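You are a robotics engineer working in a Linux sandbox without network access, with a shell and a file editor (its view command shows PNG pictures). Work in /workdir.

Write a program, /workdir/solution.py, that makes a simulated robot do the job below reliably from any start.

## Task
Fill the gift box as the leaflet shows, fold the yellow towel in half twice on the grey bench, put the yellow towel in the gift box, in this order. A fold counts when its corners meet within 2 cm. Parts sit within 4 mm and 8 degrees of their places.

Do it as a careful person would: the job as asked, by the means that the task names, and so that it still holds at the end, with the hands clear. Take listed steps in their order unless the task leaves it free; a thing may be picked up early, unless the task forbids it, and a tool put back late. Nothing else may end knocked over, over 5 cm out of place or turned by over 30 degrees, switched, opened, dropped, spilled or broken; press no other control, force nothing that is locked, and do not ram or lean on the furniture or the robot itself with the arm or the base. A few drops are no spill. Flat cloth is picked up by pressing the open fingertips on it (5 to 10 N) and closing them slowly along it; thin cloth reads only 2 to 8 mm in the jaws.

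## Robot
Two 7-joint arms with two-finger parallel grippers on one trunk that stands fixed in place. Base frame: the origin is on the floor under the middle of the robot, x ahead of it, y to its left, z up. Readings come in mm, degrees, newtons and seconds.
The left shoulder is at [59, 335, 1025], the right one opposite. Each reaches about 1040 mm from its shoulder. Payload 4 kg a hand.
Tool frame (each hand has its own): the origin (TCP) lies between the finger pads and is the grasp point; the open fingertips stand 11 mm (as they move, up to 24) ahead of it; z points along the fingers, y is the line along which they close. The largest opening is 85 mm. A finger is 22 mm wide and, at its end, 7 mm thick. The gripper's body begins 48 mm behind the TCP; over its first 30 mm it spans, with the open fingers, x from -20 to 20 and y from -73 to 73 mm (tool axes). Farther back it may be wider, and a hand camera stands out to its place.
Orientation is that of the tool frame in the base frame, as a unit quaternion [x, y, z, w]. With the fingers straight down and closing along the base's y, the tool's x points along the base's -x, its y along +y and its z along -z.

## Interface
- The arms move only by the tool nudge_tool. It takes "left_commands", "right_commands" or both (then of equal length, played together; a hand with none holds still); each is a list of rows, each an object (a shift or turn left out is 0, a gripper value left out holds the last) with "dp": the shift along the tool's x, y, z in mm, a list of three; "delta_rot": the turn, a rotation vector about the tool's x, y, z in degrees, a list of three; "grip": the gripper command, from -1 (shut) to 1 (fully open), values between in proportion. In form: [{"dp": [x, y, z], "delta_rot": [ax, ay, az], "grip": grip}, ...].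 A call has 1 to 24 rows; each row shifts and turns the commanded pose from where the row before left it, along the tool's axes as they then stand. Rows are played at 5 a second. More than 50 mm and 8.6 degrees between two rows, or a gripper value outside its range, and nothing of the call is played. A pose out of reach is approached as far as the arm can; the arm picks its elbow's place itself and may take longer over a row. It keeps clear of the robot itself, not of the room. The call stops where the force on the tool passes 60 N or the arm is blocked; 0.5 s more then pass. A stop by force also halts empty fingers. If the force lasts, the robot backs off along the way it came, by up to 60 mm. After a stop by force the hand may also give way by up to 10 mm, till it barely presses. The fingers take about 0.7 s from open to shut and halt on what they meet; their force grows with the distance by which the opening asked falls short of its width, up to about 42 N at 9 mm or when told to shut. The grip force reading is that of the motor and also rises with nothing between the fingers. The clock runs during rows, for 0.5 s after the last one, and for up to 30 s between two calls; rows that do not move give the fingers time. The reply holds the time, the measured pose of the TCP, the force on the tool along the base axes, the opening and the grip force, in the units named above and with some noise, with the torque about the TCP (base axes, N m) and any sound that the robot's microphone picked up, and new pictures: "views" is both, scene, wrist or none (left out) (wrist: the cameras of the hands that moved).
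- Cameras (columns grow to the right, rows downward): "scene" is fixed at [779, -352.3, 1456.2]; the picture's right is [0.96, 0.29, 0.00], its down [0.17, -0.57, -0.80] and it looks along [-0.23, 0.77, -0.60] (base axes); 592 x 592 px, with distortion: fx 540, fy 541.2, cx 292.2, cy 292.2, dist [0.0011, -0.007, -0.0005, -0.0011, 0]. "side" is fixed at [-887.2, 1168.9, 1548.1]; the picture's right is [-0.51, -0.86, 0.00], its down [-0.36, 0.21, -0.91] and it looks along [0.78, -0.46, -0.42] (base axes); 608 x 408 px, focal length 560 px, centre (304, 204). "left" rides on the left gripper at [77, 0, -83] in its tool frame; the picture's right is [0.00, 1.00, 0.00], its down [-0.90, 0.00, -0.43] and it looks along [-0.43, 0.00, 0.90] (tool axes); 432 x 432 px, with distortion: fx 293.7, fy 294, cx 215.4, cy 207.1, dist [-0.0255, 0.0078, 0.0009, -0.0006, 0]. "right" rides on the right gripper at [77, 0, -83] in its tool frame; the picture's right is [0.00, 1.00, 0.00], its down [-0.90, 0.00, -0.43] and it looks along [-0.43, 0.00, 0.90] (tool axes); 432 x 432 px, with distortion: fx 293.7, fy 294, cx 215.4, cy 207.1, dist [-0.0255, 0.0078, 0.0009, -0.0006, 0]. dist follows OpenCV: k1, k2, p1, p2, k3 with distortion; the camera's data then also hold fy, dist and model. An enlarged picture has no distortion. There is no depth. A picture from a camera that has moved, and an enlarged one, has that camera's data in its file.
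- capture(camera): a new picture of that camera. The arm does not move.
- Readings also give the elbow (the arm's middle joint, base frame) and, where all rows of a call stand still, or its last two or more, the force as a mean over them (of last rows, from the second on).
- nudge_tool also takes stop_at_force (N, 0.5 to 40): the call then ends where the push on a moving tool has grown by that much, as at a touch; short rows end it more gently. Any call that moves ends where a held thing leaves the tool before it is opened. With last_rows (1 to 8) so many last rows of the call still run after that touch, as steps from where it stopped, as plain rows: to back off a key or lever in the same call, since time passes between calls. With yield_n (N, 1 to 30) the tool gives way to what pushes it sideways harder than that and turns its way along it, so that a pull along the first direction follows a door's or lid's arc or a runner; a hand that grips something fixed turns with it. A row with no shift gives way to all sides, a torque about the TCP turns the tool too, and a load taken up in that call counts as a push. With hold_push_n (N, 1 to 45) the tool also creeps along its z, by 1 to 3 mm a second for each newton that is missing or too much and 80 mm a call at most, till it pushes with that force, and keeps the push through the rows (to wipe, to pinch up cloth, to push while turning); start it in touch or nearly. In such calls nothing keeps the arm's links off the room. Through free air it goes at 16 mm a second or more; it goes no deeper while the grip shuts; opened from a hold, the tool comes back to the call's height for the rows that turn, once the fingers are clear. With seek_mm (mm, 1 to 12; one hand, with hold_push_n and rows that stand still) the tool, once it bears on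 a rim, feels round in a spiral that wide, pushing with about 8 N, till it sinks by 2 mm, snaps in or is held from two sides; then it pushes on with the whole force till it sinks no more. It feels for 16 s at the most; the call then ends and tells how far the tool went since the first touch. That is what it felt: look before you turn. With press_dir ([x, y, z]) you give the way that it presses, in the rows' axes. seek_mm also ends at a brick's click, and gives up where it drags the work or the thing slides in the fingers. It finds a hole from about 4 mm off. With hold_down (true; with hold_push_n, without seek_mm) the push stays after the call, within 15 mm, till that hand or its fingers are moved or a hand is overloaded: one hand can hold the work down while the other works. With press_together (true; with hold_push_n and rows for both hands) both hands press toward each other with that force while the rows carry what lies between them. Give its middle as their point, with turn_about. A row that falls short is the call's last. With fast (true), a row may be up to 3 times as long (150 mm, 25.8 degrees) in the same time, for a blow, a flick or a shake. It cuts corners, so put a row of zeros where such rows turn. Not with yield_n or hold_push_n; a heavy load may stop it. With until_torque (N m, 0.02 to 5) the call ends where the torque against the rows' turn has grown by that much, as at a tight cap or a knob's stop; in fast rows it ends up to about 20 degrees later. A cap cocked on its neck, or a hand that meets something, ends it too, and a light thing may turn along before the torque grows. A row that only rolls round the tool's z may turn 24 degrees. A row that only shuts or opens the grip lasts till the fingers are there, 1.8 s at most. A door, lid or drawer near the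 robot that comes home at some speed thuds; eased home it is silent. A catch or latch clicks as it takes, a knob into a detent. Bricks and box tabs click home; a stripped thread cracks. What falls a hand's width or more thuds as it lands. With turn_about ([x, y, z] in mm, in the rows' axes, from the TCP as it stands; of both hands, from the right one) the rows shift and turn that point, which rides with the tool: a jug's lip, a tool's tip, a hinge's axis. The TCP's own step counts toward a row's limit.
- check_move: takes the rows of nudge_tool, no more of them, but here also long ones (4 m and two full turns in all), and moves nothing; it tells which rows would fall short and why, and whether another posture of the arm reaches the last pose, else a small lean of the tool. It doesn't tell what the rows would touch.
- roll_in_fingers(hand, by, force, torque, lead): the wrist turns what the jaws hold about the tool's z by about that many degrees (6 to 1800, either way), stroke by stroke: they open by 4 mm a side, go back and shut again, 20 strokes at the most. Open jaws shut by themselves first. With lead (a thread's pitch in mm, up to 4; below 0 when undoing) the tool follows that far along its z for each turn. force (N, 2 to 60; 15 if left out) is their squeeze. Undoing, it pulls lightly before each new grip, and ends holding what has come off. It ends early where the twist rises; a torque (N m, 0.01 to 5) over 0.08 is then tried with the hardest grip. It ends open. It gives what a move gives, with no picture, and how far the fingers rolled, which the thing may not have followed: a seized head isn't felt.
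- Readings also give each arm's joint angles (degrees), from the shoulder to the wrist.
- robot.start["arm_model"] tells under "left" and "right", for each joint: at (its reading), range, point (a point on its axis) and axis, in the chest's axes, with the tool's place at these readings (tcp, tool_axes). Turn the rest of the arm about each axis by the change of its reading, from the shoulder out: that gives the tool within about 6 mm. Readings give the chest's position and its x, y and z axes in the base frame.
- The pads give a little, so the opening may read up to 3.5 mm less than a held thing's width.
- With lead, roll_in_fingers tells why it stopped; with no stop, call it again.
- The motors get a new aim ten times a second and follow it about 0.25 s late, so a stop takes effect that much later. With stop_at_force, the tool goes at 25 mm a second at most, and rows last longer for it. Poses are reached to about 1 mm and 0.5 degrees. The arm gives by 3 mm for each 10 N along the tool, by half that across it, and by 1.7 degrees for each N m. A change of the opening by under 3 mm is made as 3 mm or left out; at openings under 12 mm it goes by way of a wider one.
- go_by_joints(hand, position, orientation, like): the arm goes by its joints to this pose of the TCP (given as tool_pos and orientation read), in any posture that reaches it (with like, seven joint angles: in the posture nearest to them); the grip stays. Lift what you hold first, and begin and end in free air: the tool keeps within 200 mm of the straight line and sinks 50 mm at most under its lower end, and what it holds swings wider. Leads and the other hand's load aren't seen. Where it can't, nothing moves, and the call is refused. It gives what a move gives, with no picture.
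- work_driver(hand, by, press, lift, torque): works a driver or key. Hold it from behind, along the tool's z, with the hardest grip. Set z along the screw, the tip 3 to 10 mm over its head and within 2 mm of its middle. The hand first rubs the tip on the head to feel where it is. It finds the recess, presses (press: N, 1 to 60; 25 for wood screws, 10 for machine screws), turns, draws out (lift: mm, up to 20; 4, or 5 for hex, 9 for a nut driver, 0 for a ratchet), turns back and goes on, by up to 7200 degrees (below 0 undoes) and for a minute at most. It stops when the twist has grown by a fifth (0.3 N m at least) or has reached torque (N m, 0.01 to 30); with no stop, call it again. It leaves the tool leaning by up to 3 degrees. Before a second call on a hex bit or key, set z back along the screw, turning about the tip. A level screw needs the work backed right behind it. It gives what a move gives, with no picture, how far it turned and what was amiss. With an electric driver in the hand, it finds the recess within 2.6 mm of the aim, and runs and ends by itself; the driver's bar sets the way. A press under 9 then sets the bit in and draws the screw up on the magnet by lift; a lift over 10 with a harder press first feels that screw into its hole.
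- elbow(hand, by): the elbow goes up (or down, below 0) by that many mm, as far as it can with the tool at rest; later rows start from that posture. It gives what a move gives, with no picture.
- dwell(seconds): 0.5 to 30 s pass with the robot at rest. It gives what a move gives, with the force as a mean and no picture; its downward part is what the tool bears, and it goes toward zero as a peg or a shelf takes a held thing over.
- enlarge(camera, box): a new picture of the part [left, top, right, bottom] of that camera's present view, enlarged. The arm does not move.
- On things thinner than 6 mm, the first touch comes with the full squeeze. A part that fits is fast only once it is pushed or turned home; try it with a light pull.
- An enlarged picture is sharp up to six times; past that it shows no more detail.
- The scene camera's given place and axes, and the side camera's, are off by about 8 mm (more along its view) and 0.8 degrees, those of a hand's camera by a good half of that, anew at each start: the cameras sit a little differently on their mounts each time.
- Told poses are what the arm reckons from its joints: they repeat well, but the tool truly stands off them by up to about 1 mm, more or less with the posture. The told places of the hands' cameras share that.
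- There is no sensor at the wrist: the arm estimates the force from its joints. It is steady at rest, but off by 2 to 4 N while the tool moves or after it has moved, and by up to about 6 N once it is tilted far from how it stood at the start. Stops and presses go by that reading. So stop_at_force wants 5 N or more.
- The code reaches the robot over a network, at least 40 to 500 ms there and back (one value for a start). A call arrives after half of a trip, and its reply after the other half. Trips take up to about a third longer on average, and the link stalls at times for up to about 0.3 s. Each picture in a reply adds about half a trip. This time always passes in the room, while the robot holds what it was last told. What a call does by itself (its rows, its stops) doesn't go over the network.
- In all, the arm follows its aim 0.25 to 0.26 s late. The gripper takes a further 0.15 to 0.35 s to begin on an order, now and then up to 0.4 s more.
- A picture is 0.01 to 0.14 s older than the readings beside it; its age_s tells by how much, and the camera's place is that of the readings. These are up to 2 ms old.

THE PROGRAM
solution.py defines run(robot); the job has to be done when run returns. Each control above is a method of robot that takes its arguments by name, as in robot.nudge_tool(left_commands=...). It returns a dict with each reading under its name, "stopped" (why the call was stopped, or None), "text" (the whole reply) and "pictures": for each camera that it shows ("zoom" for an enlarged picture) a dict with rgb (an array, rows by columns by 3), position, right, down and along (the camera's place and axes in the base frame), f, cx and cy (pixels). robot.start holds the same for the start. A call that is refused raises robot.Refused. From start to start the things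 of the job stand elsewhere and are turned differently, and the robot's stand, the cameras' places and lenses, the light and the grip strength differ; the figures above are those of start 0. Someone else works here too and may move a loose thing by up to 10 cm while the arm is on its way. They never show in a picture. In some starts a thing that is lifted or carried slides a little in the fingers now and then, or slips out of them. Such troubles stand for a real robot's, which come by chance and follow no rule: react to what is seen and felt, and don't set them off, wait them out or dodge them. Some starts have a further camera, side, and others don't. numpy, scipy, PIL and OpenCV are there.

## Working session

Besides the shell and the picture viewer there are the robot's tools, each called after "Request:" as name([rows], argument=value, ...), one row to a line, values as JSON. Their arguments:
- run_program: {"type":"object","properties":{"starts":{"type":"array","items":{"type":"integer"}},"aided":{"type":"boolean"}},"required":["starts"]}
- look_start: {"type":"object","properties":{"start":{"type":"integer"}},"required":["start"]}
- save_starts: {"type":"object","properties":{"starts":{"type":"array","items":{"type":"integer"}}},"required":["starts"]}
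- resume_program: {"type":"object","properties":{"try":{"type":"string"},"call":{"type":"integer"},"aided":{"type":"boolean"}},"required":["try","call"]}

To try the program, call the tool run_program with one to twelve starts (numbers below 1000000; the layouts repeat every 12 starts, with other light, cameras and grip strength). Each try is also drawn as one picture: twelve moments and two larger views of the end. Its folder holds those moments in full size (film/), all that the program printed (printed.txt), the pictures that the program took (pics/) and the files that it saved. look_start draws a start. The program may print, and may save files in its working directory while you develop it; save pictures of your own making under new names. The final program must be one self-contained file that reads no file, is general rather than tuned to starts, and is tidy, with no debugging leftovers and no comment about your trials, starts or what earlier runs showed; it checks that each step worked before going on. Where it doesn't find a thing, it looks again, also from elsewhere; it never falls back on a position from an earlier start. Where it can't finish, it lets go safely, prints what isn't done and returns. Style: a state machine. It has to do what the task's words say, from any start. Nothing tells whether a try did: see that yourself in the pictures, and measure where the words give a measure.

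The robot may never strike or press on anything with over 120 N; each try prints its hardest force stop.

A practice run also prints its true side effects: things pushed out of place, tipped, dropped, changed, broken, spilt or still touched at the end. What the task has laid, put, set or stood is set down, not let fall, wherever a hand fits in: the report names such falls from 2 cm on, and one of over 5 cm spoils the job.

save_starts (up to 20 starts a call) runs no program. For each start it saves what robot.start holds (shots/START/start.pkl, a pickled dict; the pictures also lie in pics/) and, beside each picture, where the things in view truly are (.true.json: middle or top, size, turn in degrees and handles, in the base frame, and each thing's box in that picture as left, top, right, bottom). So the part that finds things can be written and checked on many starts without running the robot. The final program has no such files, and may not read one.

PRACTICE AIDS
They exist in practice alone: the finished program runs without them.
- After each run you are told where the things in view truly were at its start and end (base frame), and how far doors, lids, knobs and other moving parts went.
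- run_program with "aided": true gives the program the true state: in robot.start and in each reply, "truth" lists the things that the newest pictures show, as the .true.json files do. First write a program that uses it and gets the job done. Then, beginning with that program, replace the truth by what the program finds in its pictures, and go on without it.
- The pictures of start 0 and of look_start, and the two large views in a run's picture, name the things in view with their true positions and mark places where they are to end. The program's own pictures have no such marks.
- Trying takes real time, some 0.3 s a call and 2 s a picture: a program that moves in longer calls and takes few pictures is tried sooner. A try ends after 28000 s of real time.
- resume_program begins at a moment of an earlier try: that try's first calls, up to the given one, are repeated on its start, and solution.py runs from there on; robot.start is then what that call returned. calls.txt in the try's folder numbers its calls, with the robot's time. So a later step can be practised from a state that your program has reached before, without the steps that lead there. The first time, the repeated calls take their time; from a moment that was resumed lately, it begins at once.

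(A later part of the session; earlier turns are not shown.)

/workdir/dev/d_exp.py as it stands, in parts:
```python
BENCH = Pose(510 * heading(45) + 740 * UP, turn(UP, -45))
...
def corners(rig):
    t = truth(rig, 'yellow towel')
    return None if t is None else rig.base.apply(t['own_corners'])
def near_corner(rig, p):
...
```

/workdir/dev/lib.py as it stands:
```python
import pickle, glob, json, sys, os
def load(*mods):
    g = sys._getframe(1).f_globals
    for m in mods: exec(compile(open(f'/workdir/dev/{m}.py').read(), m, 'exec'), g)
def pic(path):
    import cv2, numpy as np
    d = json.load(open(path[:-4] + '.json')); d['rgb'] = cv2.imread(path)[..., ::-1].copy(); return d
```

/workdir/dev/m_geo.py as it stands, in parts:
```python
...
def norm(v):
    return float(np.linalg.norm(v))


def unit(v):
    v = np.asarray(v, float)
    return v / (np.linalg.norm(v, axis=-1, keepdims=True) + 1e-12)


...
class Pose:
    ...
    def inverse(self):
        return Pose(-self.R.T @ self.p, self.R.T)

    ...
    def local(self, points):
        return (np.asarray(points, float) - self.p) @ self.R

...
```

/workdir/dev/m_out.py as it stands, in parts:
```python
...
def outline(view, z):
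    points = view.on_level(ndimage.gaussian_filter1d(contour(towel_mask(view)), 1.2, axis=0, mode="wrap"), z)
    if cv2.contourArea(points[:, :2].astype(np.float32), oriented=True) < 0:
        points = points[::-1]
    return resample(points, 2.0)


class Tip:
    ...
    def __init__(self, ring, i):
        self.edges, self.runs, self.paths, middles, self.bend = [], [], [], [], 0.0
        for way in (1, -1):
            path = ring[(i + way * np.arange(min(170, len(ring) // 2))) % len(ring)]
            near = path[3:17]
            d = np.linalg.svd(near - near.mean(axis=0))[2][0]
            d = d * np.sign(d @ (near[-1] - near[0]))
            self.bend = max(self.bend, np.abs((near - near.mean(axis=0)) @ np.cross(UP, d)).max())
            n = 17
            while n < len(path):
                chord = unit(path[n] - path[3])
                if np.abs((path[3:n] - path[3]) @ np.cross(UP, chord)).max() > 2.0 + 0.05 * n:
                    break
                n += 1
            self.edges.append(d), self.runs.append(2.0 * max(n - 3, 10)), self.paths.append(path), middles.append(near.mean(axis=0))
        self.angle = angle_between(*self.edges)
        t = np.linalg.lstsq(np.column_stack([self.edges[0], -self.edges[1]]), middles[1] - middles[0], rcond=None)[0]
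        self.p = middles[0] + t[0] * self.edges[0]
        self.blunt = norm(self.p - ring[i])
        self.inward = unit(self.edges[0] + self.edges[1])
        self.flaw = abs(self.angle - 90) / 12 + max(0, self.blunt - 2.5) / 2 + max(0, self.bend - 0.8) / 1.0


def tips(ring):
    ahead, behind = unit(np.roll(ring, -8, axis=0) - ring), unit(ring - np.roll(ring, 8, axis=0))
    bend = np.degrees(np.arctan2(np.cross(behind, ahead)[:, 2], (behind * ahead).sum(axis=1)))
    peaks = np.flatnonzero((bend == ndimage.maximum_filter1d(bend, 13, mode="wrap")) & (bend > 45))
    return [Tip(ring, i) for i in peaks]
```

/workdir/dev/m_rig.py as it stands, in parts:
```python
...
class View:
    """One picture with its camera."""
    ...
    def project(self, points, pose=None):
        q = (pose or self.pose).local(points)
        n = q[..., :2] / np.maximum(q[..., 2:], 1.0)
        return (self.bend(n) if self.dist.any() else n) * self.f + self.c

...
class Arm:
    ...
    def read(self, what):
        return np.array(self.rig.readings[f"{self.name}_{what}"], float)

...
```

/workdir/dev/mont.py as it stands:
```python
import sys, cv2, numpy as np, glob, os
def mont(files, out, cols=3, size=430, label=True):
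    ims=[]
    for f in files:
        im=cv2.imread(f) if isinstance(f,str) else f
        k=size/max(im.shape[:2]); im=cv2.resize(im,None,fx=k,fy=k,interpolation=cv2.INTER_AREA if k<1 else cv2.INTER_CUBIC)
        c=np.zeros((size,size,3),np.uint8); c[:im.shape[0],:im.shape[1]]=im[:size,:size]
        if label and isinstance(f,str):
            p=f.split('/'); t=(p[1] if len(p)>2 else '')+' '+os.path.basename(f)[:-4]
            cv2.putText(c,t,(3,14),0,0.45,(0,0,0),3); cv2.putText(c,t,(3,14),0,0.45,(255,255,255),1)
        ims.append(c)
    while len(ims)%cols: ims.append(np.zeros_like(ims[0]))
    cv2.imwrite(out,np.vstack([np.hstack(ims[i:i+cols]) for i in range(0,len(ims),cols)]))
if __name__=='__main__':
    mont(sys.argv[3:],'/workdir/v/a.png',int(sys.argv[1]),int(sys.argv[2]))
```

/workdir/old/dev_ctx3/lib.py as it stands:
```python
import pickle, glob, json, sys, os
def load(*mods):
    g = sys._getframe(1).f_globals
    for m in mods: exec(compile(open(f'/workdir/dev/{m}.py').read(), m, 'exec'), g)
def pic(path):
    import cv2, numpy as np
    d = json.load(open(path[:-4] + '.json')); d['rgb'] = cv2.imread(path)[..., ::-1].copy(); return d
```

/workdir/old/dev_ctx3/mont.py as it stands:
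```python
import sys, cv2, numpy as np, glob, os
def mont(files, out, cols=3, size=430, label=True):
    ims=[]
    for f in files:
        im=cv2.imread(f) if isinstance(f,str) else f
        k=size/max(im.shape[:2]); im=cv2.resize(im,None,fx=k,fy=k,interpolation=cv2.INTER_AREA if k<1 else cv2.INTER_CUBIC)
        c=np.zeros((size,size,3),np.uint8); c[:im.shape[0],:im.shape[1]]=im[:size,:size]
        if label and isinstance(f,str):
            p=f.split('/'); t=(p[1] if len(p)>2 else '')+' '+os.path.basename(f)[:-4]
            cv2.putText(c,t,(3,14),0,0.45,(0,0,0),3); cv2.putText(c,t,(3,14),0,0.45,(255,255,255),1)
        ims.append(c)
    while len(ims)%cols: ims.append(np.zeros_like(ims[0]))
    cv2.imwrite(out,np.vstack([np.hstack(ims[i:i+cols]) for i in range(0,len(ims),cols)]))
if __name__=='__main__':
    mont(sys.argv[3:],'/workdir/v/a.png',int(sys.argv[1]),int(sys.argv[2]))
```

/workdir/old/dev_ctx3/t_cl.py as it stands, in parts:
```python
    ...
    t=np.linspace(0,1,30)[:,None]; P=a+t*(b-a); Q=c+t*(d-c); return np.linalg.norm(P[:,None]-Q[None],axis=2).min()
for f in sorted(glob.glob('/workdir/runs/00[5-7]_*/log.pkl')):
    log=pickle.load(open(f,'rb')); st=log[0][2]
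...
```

Request:
run_program(starts=[0,1,3,5,10,11], aided=true)

```text
start 0: the program ran to its end; ended at 96 s after 44 calls; force stops 0; side effects: fan cup is still touched; rally towel is still touched; picture: runs/024_start0/film.png
truly, at the start (base frame, mm): gift box middle [738.0, 257.0, 758.0], turned 33.0 degrees; orange souvenir cup middle [350.0, 728.0, 780.0], turned -128.0 degrees; green sticker roll middle [271.0, 662.0, 772.0], turned -164.0 degrees; purple pin box middle [140.0, 599.0, 755.0], turned -57.0 degrees; pink bead box middle [412.0, 661.0, 770.0], turned -128.0 degrees; red face paint stick middle [474.0, 711.0, 749.0], turned 45.0 degrees; blue face paint stick middle [225.0, 592.0, 784.0], turned 169.0 degrees; black face paint stick middle [307.0, 552.0, 775.0], turned -155.0 degrees; teal face paint stick middle [289.0, 747.0, 784.0], turned -62.0 degrees; yellow towel middle [533.0, 498.0, 769.0], its own corners [[469.0, 410.0, 744.0], [542.0, 488.0, 742.0], [575.0, 604.0, 756.0], [504.0, 439.0, 800.0]], 16% lying open; grey bench top [912.0, 361.0, 740.0], turned -45.0 degrees; gift box top [779.0, 284.0, 744.0], turned 33.0 degrees; keepsake board middle [308.0, 689.0, 751.0], turned -45.0 degrees
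truly, at the end (base frame, mm): gift box middle [738.0, 257.0, 758.0], turned 33.0 degrees; orange souvenir cup middle [395.0, 510.0, 773.0], turned -94.0 degrees; green sticker roll middle [275.0, 659.0, 772.0], turned -166.0 degrees; purple pin box middle [140.0, 599.0, 755.0], turned -57.0 degrees; pink bead box middle [438.0, 670.0, 750.0], turned -134.0 degrees; red face paint stick middle [481.0, 704.0, 749.0], turned 46.0 degrees; blue face paint stick middle [226.0, 591.0, 784.0], turned 166.0 degrees; black face paint stick middle [334.0, 574.0, 750.0], turned -45.0 degrees; teal face paint stick middle [296.0, 743.0, 784.0], turned -64.0 degrees; yellow towel middle [524.0, 481.0, 770.0], its own corners [[583.0, 414.0, 743.0], [387.0, 510.0, 796.0], [395.0, 452.0, 745.0], [701.0, 418.0, 826.0]], 25% lying open; grey bench top [912.0, 361.0, 740.0], turned -45.0 degrees; gift box top [779.0, 284.0, 744.0], turned 33.0 degrees; keepsake board middle [312.0, 685.0, 751.0], turned -48.0 degrees; leaflet middle [872.0, 589.0, 873.0], turned -47.0 degrees
e was cut short ({why})")
<run_path>.Trouble: a move was cut short (fell short)

start 1: the program ran to its end; ended at 196 s after 85 calls; force stops 0; side effects: rally towel is still touched; picture: runs/024_start1/film.png
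truly, at the start (base frame, mm): gift box middle [783.0, 183.0, 758.0], turned -46.0 degrees; orange souvenir cup middle [462.0, 789.0, 760.0], turned -38.0 degrees; green sticker roll middle [330.0, 659.0, 772.0], turned 119.0 degrees; purple pin box middle [298.0, 603.0, 774.0], turned 140.0 degrees; pink bead box middle [378.0, 694.0, 779.0], turned -62.0 degrees; red face paint stick middle [367.0, 776.0, 775.0], turned -134.0 degrees; blue face paint stick middle [188.0, 590.0, 775.0], turned 135.0 degrees; black face paint stick middle [373.0, 600.0, 784.0], turned -135.0 degrees; teal face paint stick middle [290.0, 468.0, 775.0], turned -145.0 degrees; yellow towel middle [572.0, 416.0, 771.0], its own corners [[503.0, 330.0, 743.0], [582.0, 407.0, 743.0], [622.0, 511.0, 753.0], [535.0, 372.0, 808.0]], 17% lying open; grey bench top [948.0, 325.0, 740.0], turned -45.0 degrees; gift box top [817.0, 148.0, 744.0], turned -46.0 degrees; keepsake board middle [343.0, 633.0, 751.0], turned -45.0 degrees; leaflet middle [766.0, 615.0, 873.0], turned -48.0 degrees
truly, at the end (base frame, mm): gift box middle [783.0, 183.0, 758.0], turned -46.0 degrees; orange souvenir cup middle [462.0, 789.0, 760.0], turned -38.0 degrees; green sticker roll middle [330.0, 659.0, 772.0], turned 119.0 degrees; purple pin box middle [298.0, 603.0, 774.0], turned 140.0 degrees; pink bead box middle [378.0, 694.0, 779.0], turned -62.0 degrees; red face paint stick middle [367.0, 776.0, 775.0], turned -134.0 degrees; blue face paint stick middle [188.0, 590.0, 775.0], turned 135.0 degrees; black face paint stick middle [373.0, 600.0, 784.0], turned -135.0 degrees; teal face paint stick middle [290.0, 468.0, 775.0], turned -145.0 degrees; yellow towel middle [576.0, 502.0, 758.0],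 its own corners [[638.0, 512.0, 749.0], [496.0, 328.0, 743.0], [439.0, 386.0, 743.0], [614.0, 521.0, 755.0]], 28% lying open; grey bench top [948.0, 325.0, 740.0], turned -45.0 degrees; gift box top [817.0, 148.0, 744.0], turned -46.0 degrees; keepsake board middle [343.0, 633.0, 751.0], turned -45.0 degrees; leaflet middle [766.0, 615.0, 873.0], turned -48.0 degrees
r of the towel lies free")
<run_path>.Trouble: no corner of the towel lies free

start 3: the program ran to its end; ended at 30 s after 10 calls; force stops 0; side effects: none; picture: runs/024_start3/film.png
truly, at the start (base frame, mm): gift box middle [767.0, 231.0, 758.0], turned 21.0 degrees; orange souvenir cup middle [382.0, 762.0, 780.0], turned 92.0 degrees; green sticker roll middle [293.0, 640.0, 772.0], turned 46.0 degrees; purple pin box middle [236.0, 613.0, 774.0], turned -42.0 degrees; pink bead box middle [419.0, 670.0, 779.0], turned -33.0 degrees; red face paint stick middle [259.0, 506.0, 775.0], turned -33.0 degrees; blue face paint stick middle [201.0, 679.0, 775.0], turned 160.0 degrees; black face paint stick middle [353.0, 682.0, 784.0], turned 58.0 degrees; teal face paint stick middle [209.0, 550.0, 775.0], turned -56.0 degrees; yellow towel middle [539.0, 490.0, 762.0], its own corners [[467.0, 407.0, 743.0], [553.0, 472.0, 743.0], [599.0, 587.0, 743.0], [392.0, 437.0, 743.0]], 29% lying open; grey bench top [912.0, 361.0, 740.0], turned -45.0 degrees; gift box top [813.0, 248.0, 744.0], turned 21.0 degrees; keepsake board middle [330.0, 666.0, 751.0], turned -42.0 degrees
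truly, at the end (base frame, mm): gift box middle [767.0, 231.0, 758.0], turned 21.0 degrees; orange souvenir cup middle [382.0, 762.0, 780.0], turned 92.0 degrees; green sticker roll middle [293.0, 640.0, 772.0], turned 46.0 degrees; purple pin box middle [236.0, 613.0, 774.0], turned -42.0 degrees; pink bead box middle [419.0, 670.0, 779.0], turned -33.0 degrees; red face paint stick middle [259.0, 506.0, 775.0], turned -33.0 degrees; blue face paint stick middle [201.0, 679.0, 775.0], turned 160.0 degrees; black face paint stick middle [353.0, 682.0, 784.0], turned 58.0 degrees; teal face paint stick middle [209.0, 550.0, 775.0], turned -56.0 degrees; yellow towel middle [533.0, 493.0, 761.0], its own corners [[459.0, 412.0, 743.0], [553.0, 472.0, 743.0], [601.0, 589.0, 743.0], [369.0, 460.0, 743.0]], 31% lying open; grey bench top [912.0, 361.0, 740.0], turned -45.0 degrees; gift box top [813.0, 248.0, 744.0], turned 21.0 degrees
ipped from the fingers")
<run_path>.Trouble: the towel slipped from the fingers

start 5: the program ran to its end; ended at 136 s after 70 calls; force stops 1, the hardest at 60 N; side effects: rally towel is still touched; picture: runs/024_start5/film.png
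truly, at the start (base frame, mm): gift box middle [774.0, 241.0, 758.0], turned 144.0 degrees; orange souvenir cup middle [335.0, 862.0, 760.0], turned 52.0 degrees; green sticker roll middle [252.0, 726.0, 772.0], turned -12.0 degrees; purple pin box middle [291.0, 532.0, 765.0], turned 38.0 degrees; pink bead box middle [393.0, 779.0, 779.0], turned 42.0 degrees; red face paint stick middle [262.0, 569.0, 784.0], turned 147.0 degrees; blue face paint stick middle [204.0, 655.0, 784.0], turned -140.0 degrees; black face paint stick middle [310.0, 677.0, 784.0], turned -172.0 degrees; teal face paint stick middle [282.0, 649.0, 784.0], turned 12.0 degrees; yellow towel middle [596.0, 437.0, 770.0], its own corners [[531.0, 349.0, 744.0], [603.0, 428.0, 742.0], [640.0, 538.0, 753.0], [564.0, 382.0, 802.0]], 17% lying open; grey bench top [912.0, 361.0, 740.0], turned -45.0 degrees; gift box top [735.0, 270.0, 744.0], turned 144.0 degrees; keepsake board middle [320.0, 703.0, 751.0], turned -49.0 degrees
truly, at the end (base frame, mm): gift box middle [774.0, 241.0, 758.0], turned 144.0 degrees; orange souvenir cup middle [335.0, 862.0, 760.0], turned 52.0 degrees; green sticker roll middle [252.0, 726.0, 772.0], turned -12.0 degrees; purple pin box middle [291.0, 532.0, 765.0], turned 38.0 degrees; pink bead box middle [393.0, 779.0, 779.0], turned 42.0 degrees; red face paint stick middle [262.0, 569.0, 784.0], turned 147.0 degrees; blue face paint stick middle [204.0, 655.0, 784.0], turned -140.0 degrees; black face paint stick middle [310.0, 677.0, 784.0], turned -172.0 degrees; teal face paint stick middle [282.0, 649.0, 784.0], turned 12.0 degrees; yellow towel middle [549.0, 506.0, 754.0], its own corners [[670.0, 390.0, 743.0], [403.0, 680.0, 743.0], [361.0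, 554.0, 743.0], [573.0, 397.0, 769.0]], 39% lying open; grey bench top [912.0, 361.0, 740.0], turned -45.0 degrees; gift box top [735.0, 270.0, 744.0], turned 144.0 degrees; leaflet middle [810.0, 646.0, 873.0], turned -37.0 degrees; keepsake board middle [320.0, 703.0, 751.0], turned -49.0 degrees
truly, parts that move: teal mailer front wall turns from 90 (shut) to 0 (open) degrees: 0 at the start, 0 to 0 on the way, 0 at the end
Refused: it found no way there; nothing moved

start 10: the program ran to its end; ended at 168 s after 79 calls; force stops 0; side effects: rally towel is still touched; picture: runs/024_start10/film.png
truly, at the start (base frame, mm): gift box middle [808.0, 240.0, 758.0], turned 45.0 degrees; orange souvenir cup middle [256.0, 867.0, 760.0], turned 40.0 degrees; green sticker roll middle [230.0, 715.0, 772.0], turned -43.0 degrees; purple pin box middle [277.0, 582.0, 769.0], turned -12.0 degrees; pink bead box middle [276.0, 765.0, 779.0], turned -43.0 degrees; red face paint stick middle [233.0, 647.0, 784.0], turned 26.0 degrees; blue face paint stick middle [314.0, 684.0, 784.0], turned 42.0 degrees; black face paint stick middle [279.0, 480.0, 775.0], turned 17.0 degrees; teal face paint stick middle [139.0, 621.0, 775.0], turned 68.0 degrees; yellow towel middle [487.0, 526.0, 766.0], its own corners [[408.0, 451.0, 743.0], [499.0, 510.0, 743.0], [544.0, 625.0, 743.0], [431.0, 536.0, 803.0]], 23% lying open; grey bench top [877.0, 396.0, 740.0], turned -45.0 degrees; gift box top [843.0, 275.0, 744.0], turned 45.0 degrees; keepsake board middle [279.0, 717.0, 751.0], turned -43.0 degrees
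truly, at the end (base frame, mm): gift box middle [808.0, 240.0, 758.0], turned 45.0 degrees; orange souvenir cup middle [256.0, 867.0, 760.0], turned 40.0 degrees; green sticker roll middle [230.0, 715.0, 772.0], turned -43.0 degrees; purple pin box middle [277.0, 582.0, 769.0], turned -12.0 degrees; pink bead box middle [276.0, 765.0, 779.0], turned -43.0 degrees; red face paint stick middle [233.0, 647.0, 784.0], turned 26.0 degrees; blue face paint stick middle [314.0, 684.0, 784.0], turned 42.0 degrees; black face paint stick middle [279.0, 480.0, 775.0], turned 17.0 degrees; teal face paint stick middle [139.0, 621.0, 775.0], turned 68.0 degrees; yellow towel middle [630.0, 500.0, 755.0], its own corners [[614.0, 447.0, 768.0], [569.0, 496.0, 743.0], [527.0, 369.0, 742.0], [629.0, 480.0, 754.0]], 31% lying open; grey bench top [877.0, 396.0, 740.0], turned -45.0 degrees; gift box top [843.0, 275.0, 744.0], turned 45.0 degrees; leaflet middle [753.0, 679.0, 873.0], turned -43.0 degrees; keepsake board middle [279.0, 717.0, 751.0], turned -43.0 degrees
truly, parts that move: teal mailer right front ear turns from 90 (shut) to 0 (open) degrees: -0 at the start, -0 to -0 on the way, -0 at the end
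r of the towel lies free")
<run_path>.Trouble: no corner of the towel lies free

start 11: the program ran to its end; ended at 196 s after 75 calls; force stops 0; side effects: rally towel is still touched; picture: runs/024_start11/film.png
truly, at the start (base frame, mm): gift box middle [779.0, 220.0, 758.0], turned -64.0 degrees; orange souvenir cup middle [392.0, 849.0, 760.0], turned -36.0 degrees; green sticker roll middle [289.0, 659.0, 772.0], turned 95.0 degrees; purple pin box middle [184.0, 628.0, 774.0], turned 23.0 degrees; pink bead box middle [306.0, 739.0, 779.0], turned 66.0 degrees; red face paint stick middle [282.0, 524.0, 775.0], turned 168.0 degrees; blue face paint stick middle [227.0, 738.0, 749.0], turned -135.0 degrees; black face paint stick middle [339.0, 587.0, 775.0], turned 5.0 degrees; teal face paint stick middle [198.0, 572.0, 775.0], turned -67.0 degrees; yellow towel middle [626.0, 504.0, 764.0], its own corners [[586.0, 402.0, 743.0], [643.0, 500.0, 743.0], [635.0, 616.0, 743.0], [537.0, 401.0, 743.0]], 26% lying open; grey bench top [912.0, 361.0, 740.0], turned -45.0 degrees; gift box top [801.0, 176.0, 744.0], turned -64.0 degrees; keepsake board middle [308.0, 668.0, 751.0], turned -45.0 degrees
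truly, at the end (base frame, mm): gift box middle [779.0, 220.0, 758.0], turned -64.0 degrees; orange souvenir cup middle [392.0, 849.0, 760.0], turned -36.0 degrees; green sticker roll middle [289.0, 659.0, 772.0], turned 95.0 degrees; purple pin box middle [184.0, 628.0, 774.0], turned 23.0 degrees; pink bead box middle [306.0, 739.0, 779.0], turned 66.0 degrees; red face paint stick middle [282.0, 524.0, 775.0], turned 168.0 degrees; blue face paint stick middle [227.0, 738.0, 749.0], turned -135.0 degrees; black face paint stick middle [339.0, 587.0, 775.0], turned 5.0 degrees; teal face paint stick middle [198.0, 572.0, 775.0], turned -67.0 degrees; yellow towel middle [589.0, 546.0, 751.0], its own corners [[569.0, 545.0, 750.0], [489.0, 533.0, 743.0], [479.0, 419.0, 743.0], [593.0, 696.0, 743.0]], 42% lying open; grey bench top [912.0, 361.0, 740.0], turned -45.0 degrees; gift box top [801.0, 176.0, 744.0], turned -64.0 degrees; keepsake board middle [308.0, 668.0, 751.0], turned -45.0 degrees; leaflet middle [815.0, 628.0, 873.0], turned -48.0 degrees
r of the towel lies free")
<run_path>.Trouble: no corner of the towel lies free
```

```bash
cd /workdir; dev/lg 024 '^\[[0-9. ]*\] [A-Z]\|real\|Err\|Trou\|  !' 260 | grep -v "stops so far"
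```

```text
== runs/024_start0
[0 0] MIDDLE -13.2
[8 19.2] PINCH left w 8.1 [35,169,20] c3[1,-8,25]
[13 25.1] HANG 255.7 true 266 c3[0,-4,22]
[19 33.9] TIPS [([-9,121],0.4,95,'c1[-1,1,-1]')]
[23 44.3] PINCH left w 3.6 [-10,138,3] c1[2,-12,15]
[26 48.5] HANG 482.5 true 473 c1[0,-8,9]
[29 62.4] TIPS [([80,126],0.4,95,'c3[-76,27,-1]')]
[33 73.3] PINCH right w 8.7 [63,145,0] c3[-53,9,3]
[35 77.2] STRETCHED [[62,100,192],[-315,107,342],[-173,92,108],[175,122,264]] [2.5,0.6,-0.1] [0.4,-0.9,-2.6]
[42 92.4] TIPS [([-94,129],1.1,91,295,'c2[94,-40,51]'),([-40,39],np.float64(29.8),169,306,'c2[40,50,51]'),([-35,75],np.float64(48.4),4,280,'c2[35,14,51]'),([256,-178],np.float64(159.5),1,458,'c2[-256,268,51]'),([21,96],np.float64(5.1),123,233,'c2[-21,-6,51]')]
[44 95.6] Traceback (most recent call last):
<run_path>.Trouble: a move was cut short (fell short)
[44 95.6] real 433.6
== runs/024_start1
[0 0] MIDDLE 76.9
[8 22] PINCH left w 8.8 [111,138,18] c3[-2,-5,24]
[13 28.9] HANG 251.3 true 255 c3[-3,-3,19]
[19 40.5] TIPS [([-0,133],np.float64(4.6),73,'c1[11,1,7]')]
[23 56.3] PINCH left w 4.8 [7,148,-0] c1[-4,-7,6]
[26 61.9] HANG 447.8 true 453 c1[-3,2,1]
[32 75.6] TIPS [([29,116],0.1,88,'c3[73,13,6]'),([80,129],np.float64(13.8),157,'c3[22,1,6]')]
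[36 86.6] PINCH left w 6.4 [39,129,4] c3[45,0,5]
[39 92.2] HANG 413.6 true 421 c3[38,-6,-15]
[45 104.1] TIPS [([-47,103],0,90,'c1[108,-9,-1]'),([53,97],np.float64(4.4),105,'c1[8,-3,-1]'),([117,148],0.4,93,'c2[3,-4,5]')]
[49 114] PINCH left w 4.4 [-36,114,5] c1[79,-20,-2]
[52 118.7] HANG 402.7 true 407 c1[-59,7,-63]
[58 130.3] TIPS [([-1,89],0.1,91,'c3[44,32,-1]')]
[62 141.8] PINCH left w 6.4 [11,100,3] c3[34,18,0]
[65 146.6] HANG 393.4 true 392 c3[14,1,-57]
[71 159] TIPS [([3,145],np.float64(5.3),117,'c2[37,-73,8]'),([35,72],1.5,81,'c2[5,0,8]'),([120,75],np.float64(3.2),81,'c1[3,1,-1]'),([-41,-108],np.float64(229.7),179,'c2[81,180,8]')]
[75 169.7] PINCH left w 0 [-24,-103,-15] c2[65,175,27]
[75 169.7] TROUBLE the towel slipped from the fingers
[79 175.5] TIPS [([3,145],np.float64(4.9),114,'c2[38,-73,8]'),([35,72],1,82,'c2[5,0,8]'),([119,75],np.float64(2.9),82,'c1[4,0,-1]')]
[83 184.7] PINCH left w 8.1 [42,88,2] c2[-4,-15,1]
[85 195] TIPS []
[85 195] Traceback (most recent call last):
<run_path>.Trouble: no corner of the towel lies free
[85 195] real 615.3
== runs/024_start10
[0 0] MIDDLE 66.6
[8 21.2] PINCH left w 8.4 [-24,152,13] c1[19,54,-10]
[13 28] HANG 325 true 348 c0[-7,-43,-30]
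[19 38.3] TIPS [([56,109],0.4,95,'c2[5,-2,-1]'),([143,141],1.3,106,'c1[-46,6,12]')]
[23 47.7] PINCH left w 4 [64,124,2] c2[-6,-15,14]
[26 52.4] HANG 446.7 true 448 c2[-2,-10,6]
[32 64.2] TIPS [([75,102],np.float64(4.5),111,'c0[25,12,-1]'),([110,113],1.1,103,'c0[-10,1,-1]')]
[36 74] PINCH left w 8.8 [96,119,3] c0[7,-6,3]
[39 79.8] HANG 373.4 true 370 c0[3,5,-1]
[45 92.7] TIPS [([-20,177],0.2,92,'c1[5,-2,0]'),([142,116],np.float64(2.1),112,'c2[17,98,-1]')]
[49 102] PINCH left w 10.3 [136,133,3] c2[17,71,0]
[54 109.3] HANG 358 true 362 c2[-11,48,-61]
[60 119.6] TIPS [([61,77],np.float64(2.6),94,'c0[91,31,2]'),([147,110],0.2,89,'c0[4,-2,2]')]
[64 130.3] PINCH left w 4.8 [128,110,2] c0[13,-8,6]
[67 136] HANG 445 true 450 c0[0,-9,-2]
[73 147.5] TIPS [([96,102],0.2,92,'c2[30,11,-1]'),([151,119],1.4,107,'c2[-24,-6,-1]')]
[77 157.6] PINCH left w 6.8 [106,116,2] c2[6,7,0]
[79 167.5] TIPS []
[79 167.5] Traceback (most recent call last):
<run_path>.Trouble: no corner of the towel lies free
[79 167.5] real 585.6
== runs/024_start11
[0 0] MIDDLE 14.2
[8 24.8] PINCH left w 7 [80,207,9] c0[33,-21,-6]
[11 29.3] HANG 396.1 true 401 c3[9,-41,-30]
[17 40] TIPS [([-84,125],0.4,86,'c1[75,0,3]')]
[21 54.5] PINCH left w 4.1 [-71,133,0] c1[49,-7,10]
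[24 58.9] HANG 413.4 true 426 c1[11,0,-5]
[30 69.8] TIPS [([-66,85],1.4,106,'c3[59,24,-1]'),([23,101],0.4,94,'c0[5,2,-1]')]
[34 100.2] PINCH left w 3.3 [-57,100,0] c3[49,10,3]
[37 104.6] HANG 414.9 true 413 c0[62,14,-1]
[43 114.8] TIPS [([31,85],0.1,91,'c2[7,4,4]')]
[47 125] PINCH left w 4.8 [23,100,3] c2[8,-13,10]
[50 129.5] HANG 454.4 true 462 c2[-3,-3,7]
[56 140.2] TIPS [([31,91],np.float64(0.7),90,'c0[44,19,-1]'),([63,91],np.float64(1.8),106,'c0[11,18,-1]')]
[60 154.7] PINCH left w 4.4 [41,102,0] c0[24,6,3]
[63 159.2] HANG 414.5 true 421 c0[15,32,13]
[69 170.1] TIPS [([97,114],0.6,86,'c2[-67,16,-1]')]
[73 185.3] PINCH left w 5.2 [90,127,4] c2[-47,-2,-1]
[75 195.7] TIPS []
[75 195.7] Traceback (most recent call last):
<run_path>.Trouble: no corner of the towel lies free
[75 195.7] real 635.6
== runs/024_start3
[0 0] MIDDLE 15.5
[8 25.9] PINCH left w 1.6 [-10,143,6] c0[37,-36,-3]
[10 30.3] Traceback (most recent call last):
<run_path>.Trouble: the towel slipped from the fingers
[10 30.3] real 57.8
== runs/024_start5
[0 0] MIDDLE 12.6
[8 24.2] PINCH left w 8.1 [126,170,19] c3[2,-9,16]
[13 30.1] HANG 262.6 true 273 c3[-1,-9,9]
[19 39.5] TIPS [([-60,191],1.8,112,'c0[59,-39,18]'),([47,127],0.4,92,'c1[-1,1,-1]')]
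[23 48.6] PINCH left w 4.1 [45,143,3] c1[4,-15,8]
[26 53] HANG 471 true 472 c1[-1,-7,1]
[29 66.5] TIPS [([-31,125],1,85,'c3[26,28,-1]')]
[33 74] PINCH right w 4.1 [-4,141,8] c3[-2,20,-6]
[35 78.3] STRETCHED [[102,128,250],[-293,111,333],[-148,108,107],[211,83,237]] [4.2,-1.5,-0.8] [-7.7,-0.1,0.1]
[42 88.7] TIPS [([-133,141],0,90,346,'c2[1,-1,1]'),([257,188],np.float64(10.3),146,160,'c3[-28,-7,35]'),([274,176],np.float64(6.2),52,174,'c3[-46,5,35]')] c0[6,3,-115]
[46 96.9] PINCH left w 4.1 [-123,154,3] c2[-7,-11,18]
[48 100.5] STRETCHED [[231,59,220],[-158,92,94],[-223,111,346],[159,55,238]] [0.6,-1.1,0.3] [-3.3,-1.8,-0.6]
[55 110.8] TIPS [([-139,110],0.2,87,363,'c1[2,-1,-1]'),([-159,-532],np.float64(379.5),1,858,'c1[21,641,-1]'),([245,107],np.float64(23.1),9,201,'c0[-19,55,36]'),([273,169],np.float64(8),46,177,'c0[-47,-7,36]')] c3[14,-56,-102]
[59 120.5] PINCH left w 3.5 [-130,123,2] c1[-8,-10,12]
[61 124.2] STRETCHED [[164,81,222],[-220,110,340],[-150,133,82],[110,42,305]] [0.1,-1.1,-0.2] [-1.8,0.1,1.1]
[68 134.2] TIPS [([-137,126],np.float64(3.6),67,355,'c2[-1,11,-1]'),([158,182],1.1,102,140,'c0[42,41,-1]')] c3[-44,-73,-62]
[69 136.4] REFUSED go_by_joints it found no way there; nothing moved
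[69 136.4] Traceback (most recent call last):
[69 136.4] real 538.8
```

```bash
cd /workdir; python3 - <<'E'
import sys,glob
sys.path.insert(0,'dev'); from mont import mont
fs=[]
for d in ('runs/024_start0','runs/024_start5'):
    fs+=[f for f in sorted(glob.glob(d+'/pics/*.png')) if '/000_' not in f]
print(len(fs)); mont(fs,'v/a.png',6,260)
E
```

```text
20
```

View /workdir/v/a.png

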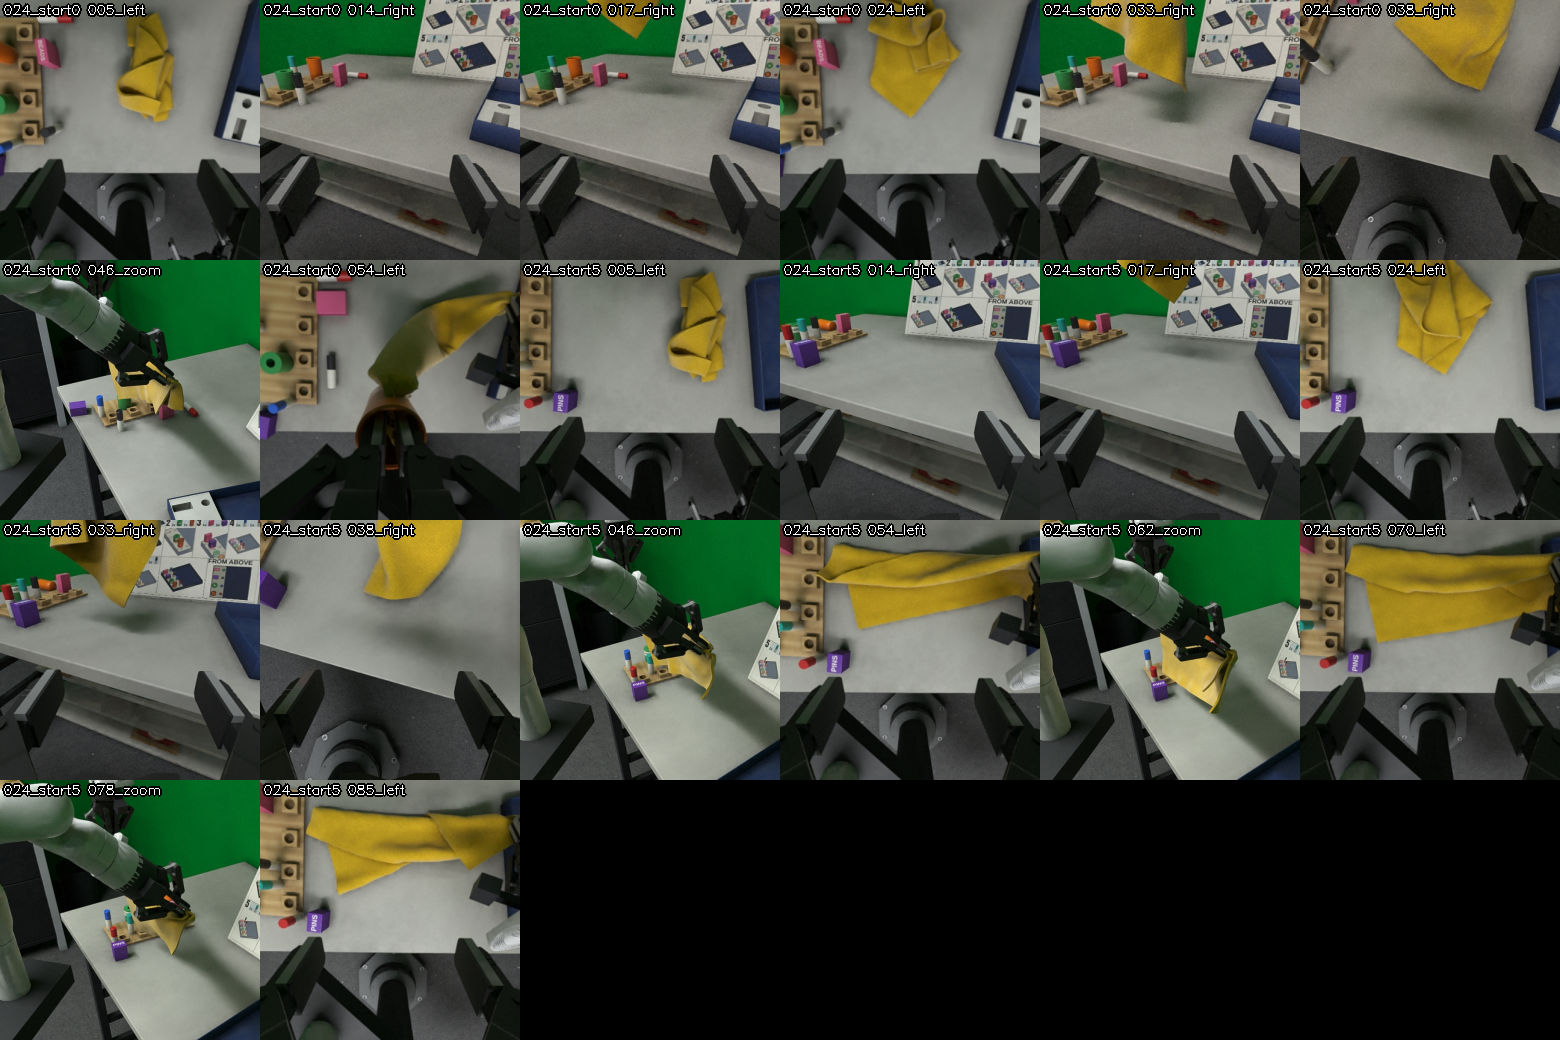

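```bash
cd /workdir; python3 - <<'E'
s=open('dev/m_out.py').read()
s=s.replace('''        self.inward = unit(self.edges[0] + self.edges[1])
''','''        if self.blunt > 5:
            self.p = ring[i]
        self.inward = unit(unit(self.paths[0][14] - self.p) + unit(self.paths[1][14] - self.p))
''')
s+='''

def near_end(ring):
    """The tips at the left and the right end of the side of the outline that faces the robot."""
    front = [t for t in tips(ring) if t.p[1] < ring[:, 1].min() + 110]
    if not front:
        return None, None
    return min(front, key=lambda t: 0.7 * t.p[1] + t.p[0]), min(front, key=lambda t: 0.7 * t.p[1] - t.p[0])
'''
open('dev/m_out.py','w').write(s)
E
cat > dev/t_ne.py <<'E'
from lib import *
load('m_geo','m_kin','m_rig','d_exp','m_out')
from mont import mont
os.chdir('/workdir'); out=[]
for d in sorted(glob.glob(f'runs/{sys.argv[1]}*')):
    log=pickle.load(open(d+'/log.pkl','rb')); caps=[r for n,k,r in log if n=='capture' and k['camera']=='left']
    fs=[f for f in sorted(glob.glob(d+'/pics/*_left.png')) if '/000_' not in f]; row=[]
    for f,r in zip(fs,caps):
        v=View(pic(f),'left',BENCH.inverse(),np.zeros(6)); im=v.rgb.copy()
        try:
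            ring=outline(v,4); a,b=near_end(ring)
            for t,c in((a,(255,0,0)),(b,(0,0,255))):
                if t: cv2.line(im,tuple(v.project(t.p).astype(int)),tuple(v.project(t.p+t.inward*20).astype(int)),c,2)
            if a: cv2.putText(im,f'{norm(a.p-b.p):.0f} {a.flaw:.1f} {b.flaw:.1f}',(130,290),0,.7,(255,255,255),2)
        except Trouble: pass
        for t in r.get('truth',[]):
            if t['name']=='yellow towel':
                for i,c in enumerate(v.project(BENCH.local(t['own_corners']))): cv2.putText(im,str(i),tuple((c+[-4,4]).astype(int)),0,.45,(0,0,0),1)
        im=im[:300,66:366]; cv2.putText(im,d[-7:]+' '+f[-12:-9],(2,12),0,.45,(255,255,255),1); row.append(im)
    n=int(sys.argv[2]); row=row[int(sys.argv[3]) if len(sys.argv)>3 else 0:][:n]; out.append(np.hstack(row+[np.zeros((300,300,3),np.uint8)]*(n-len(row))))
im=np.vstack(out); k=min(1,1600/im.shape[1]); cv2.imwrite('v/a.png',cv2.resize(im,None,fx=k,fy=k,interpolation=cv2.INTER_AREA)[...,::-1])
E
cd dev; python3 t_ne.py 024_start1 7
```

```text
(no output)
```

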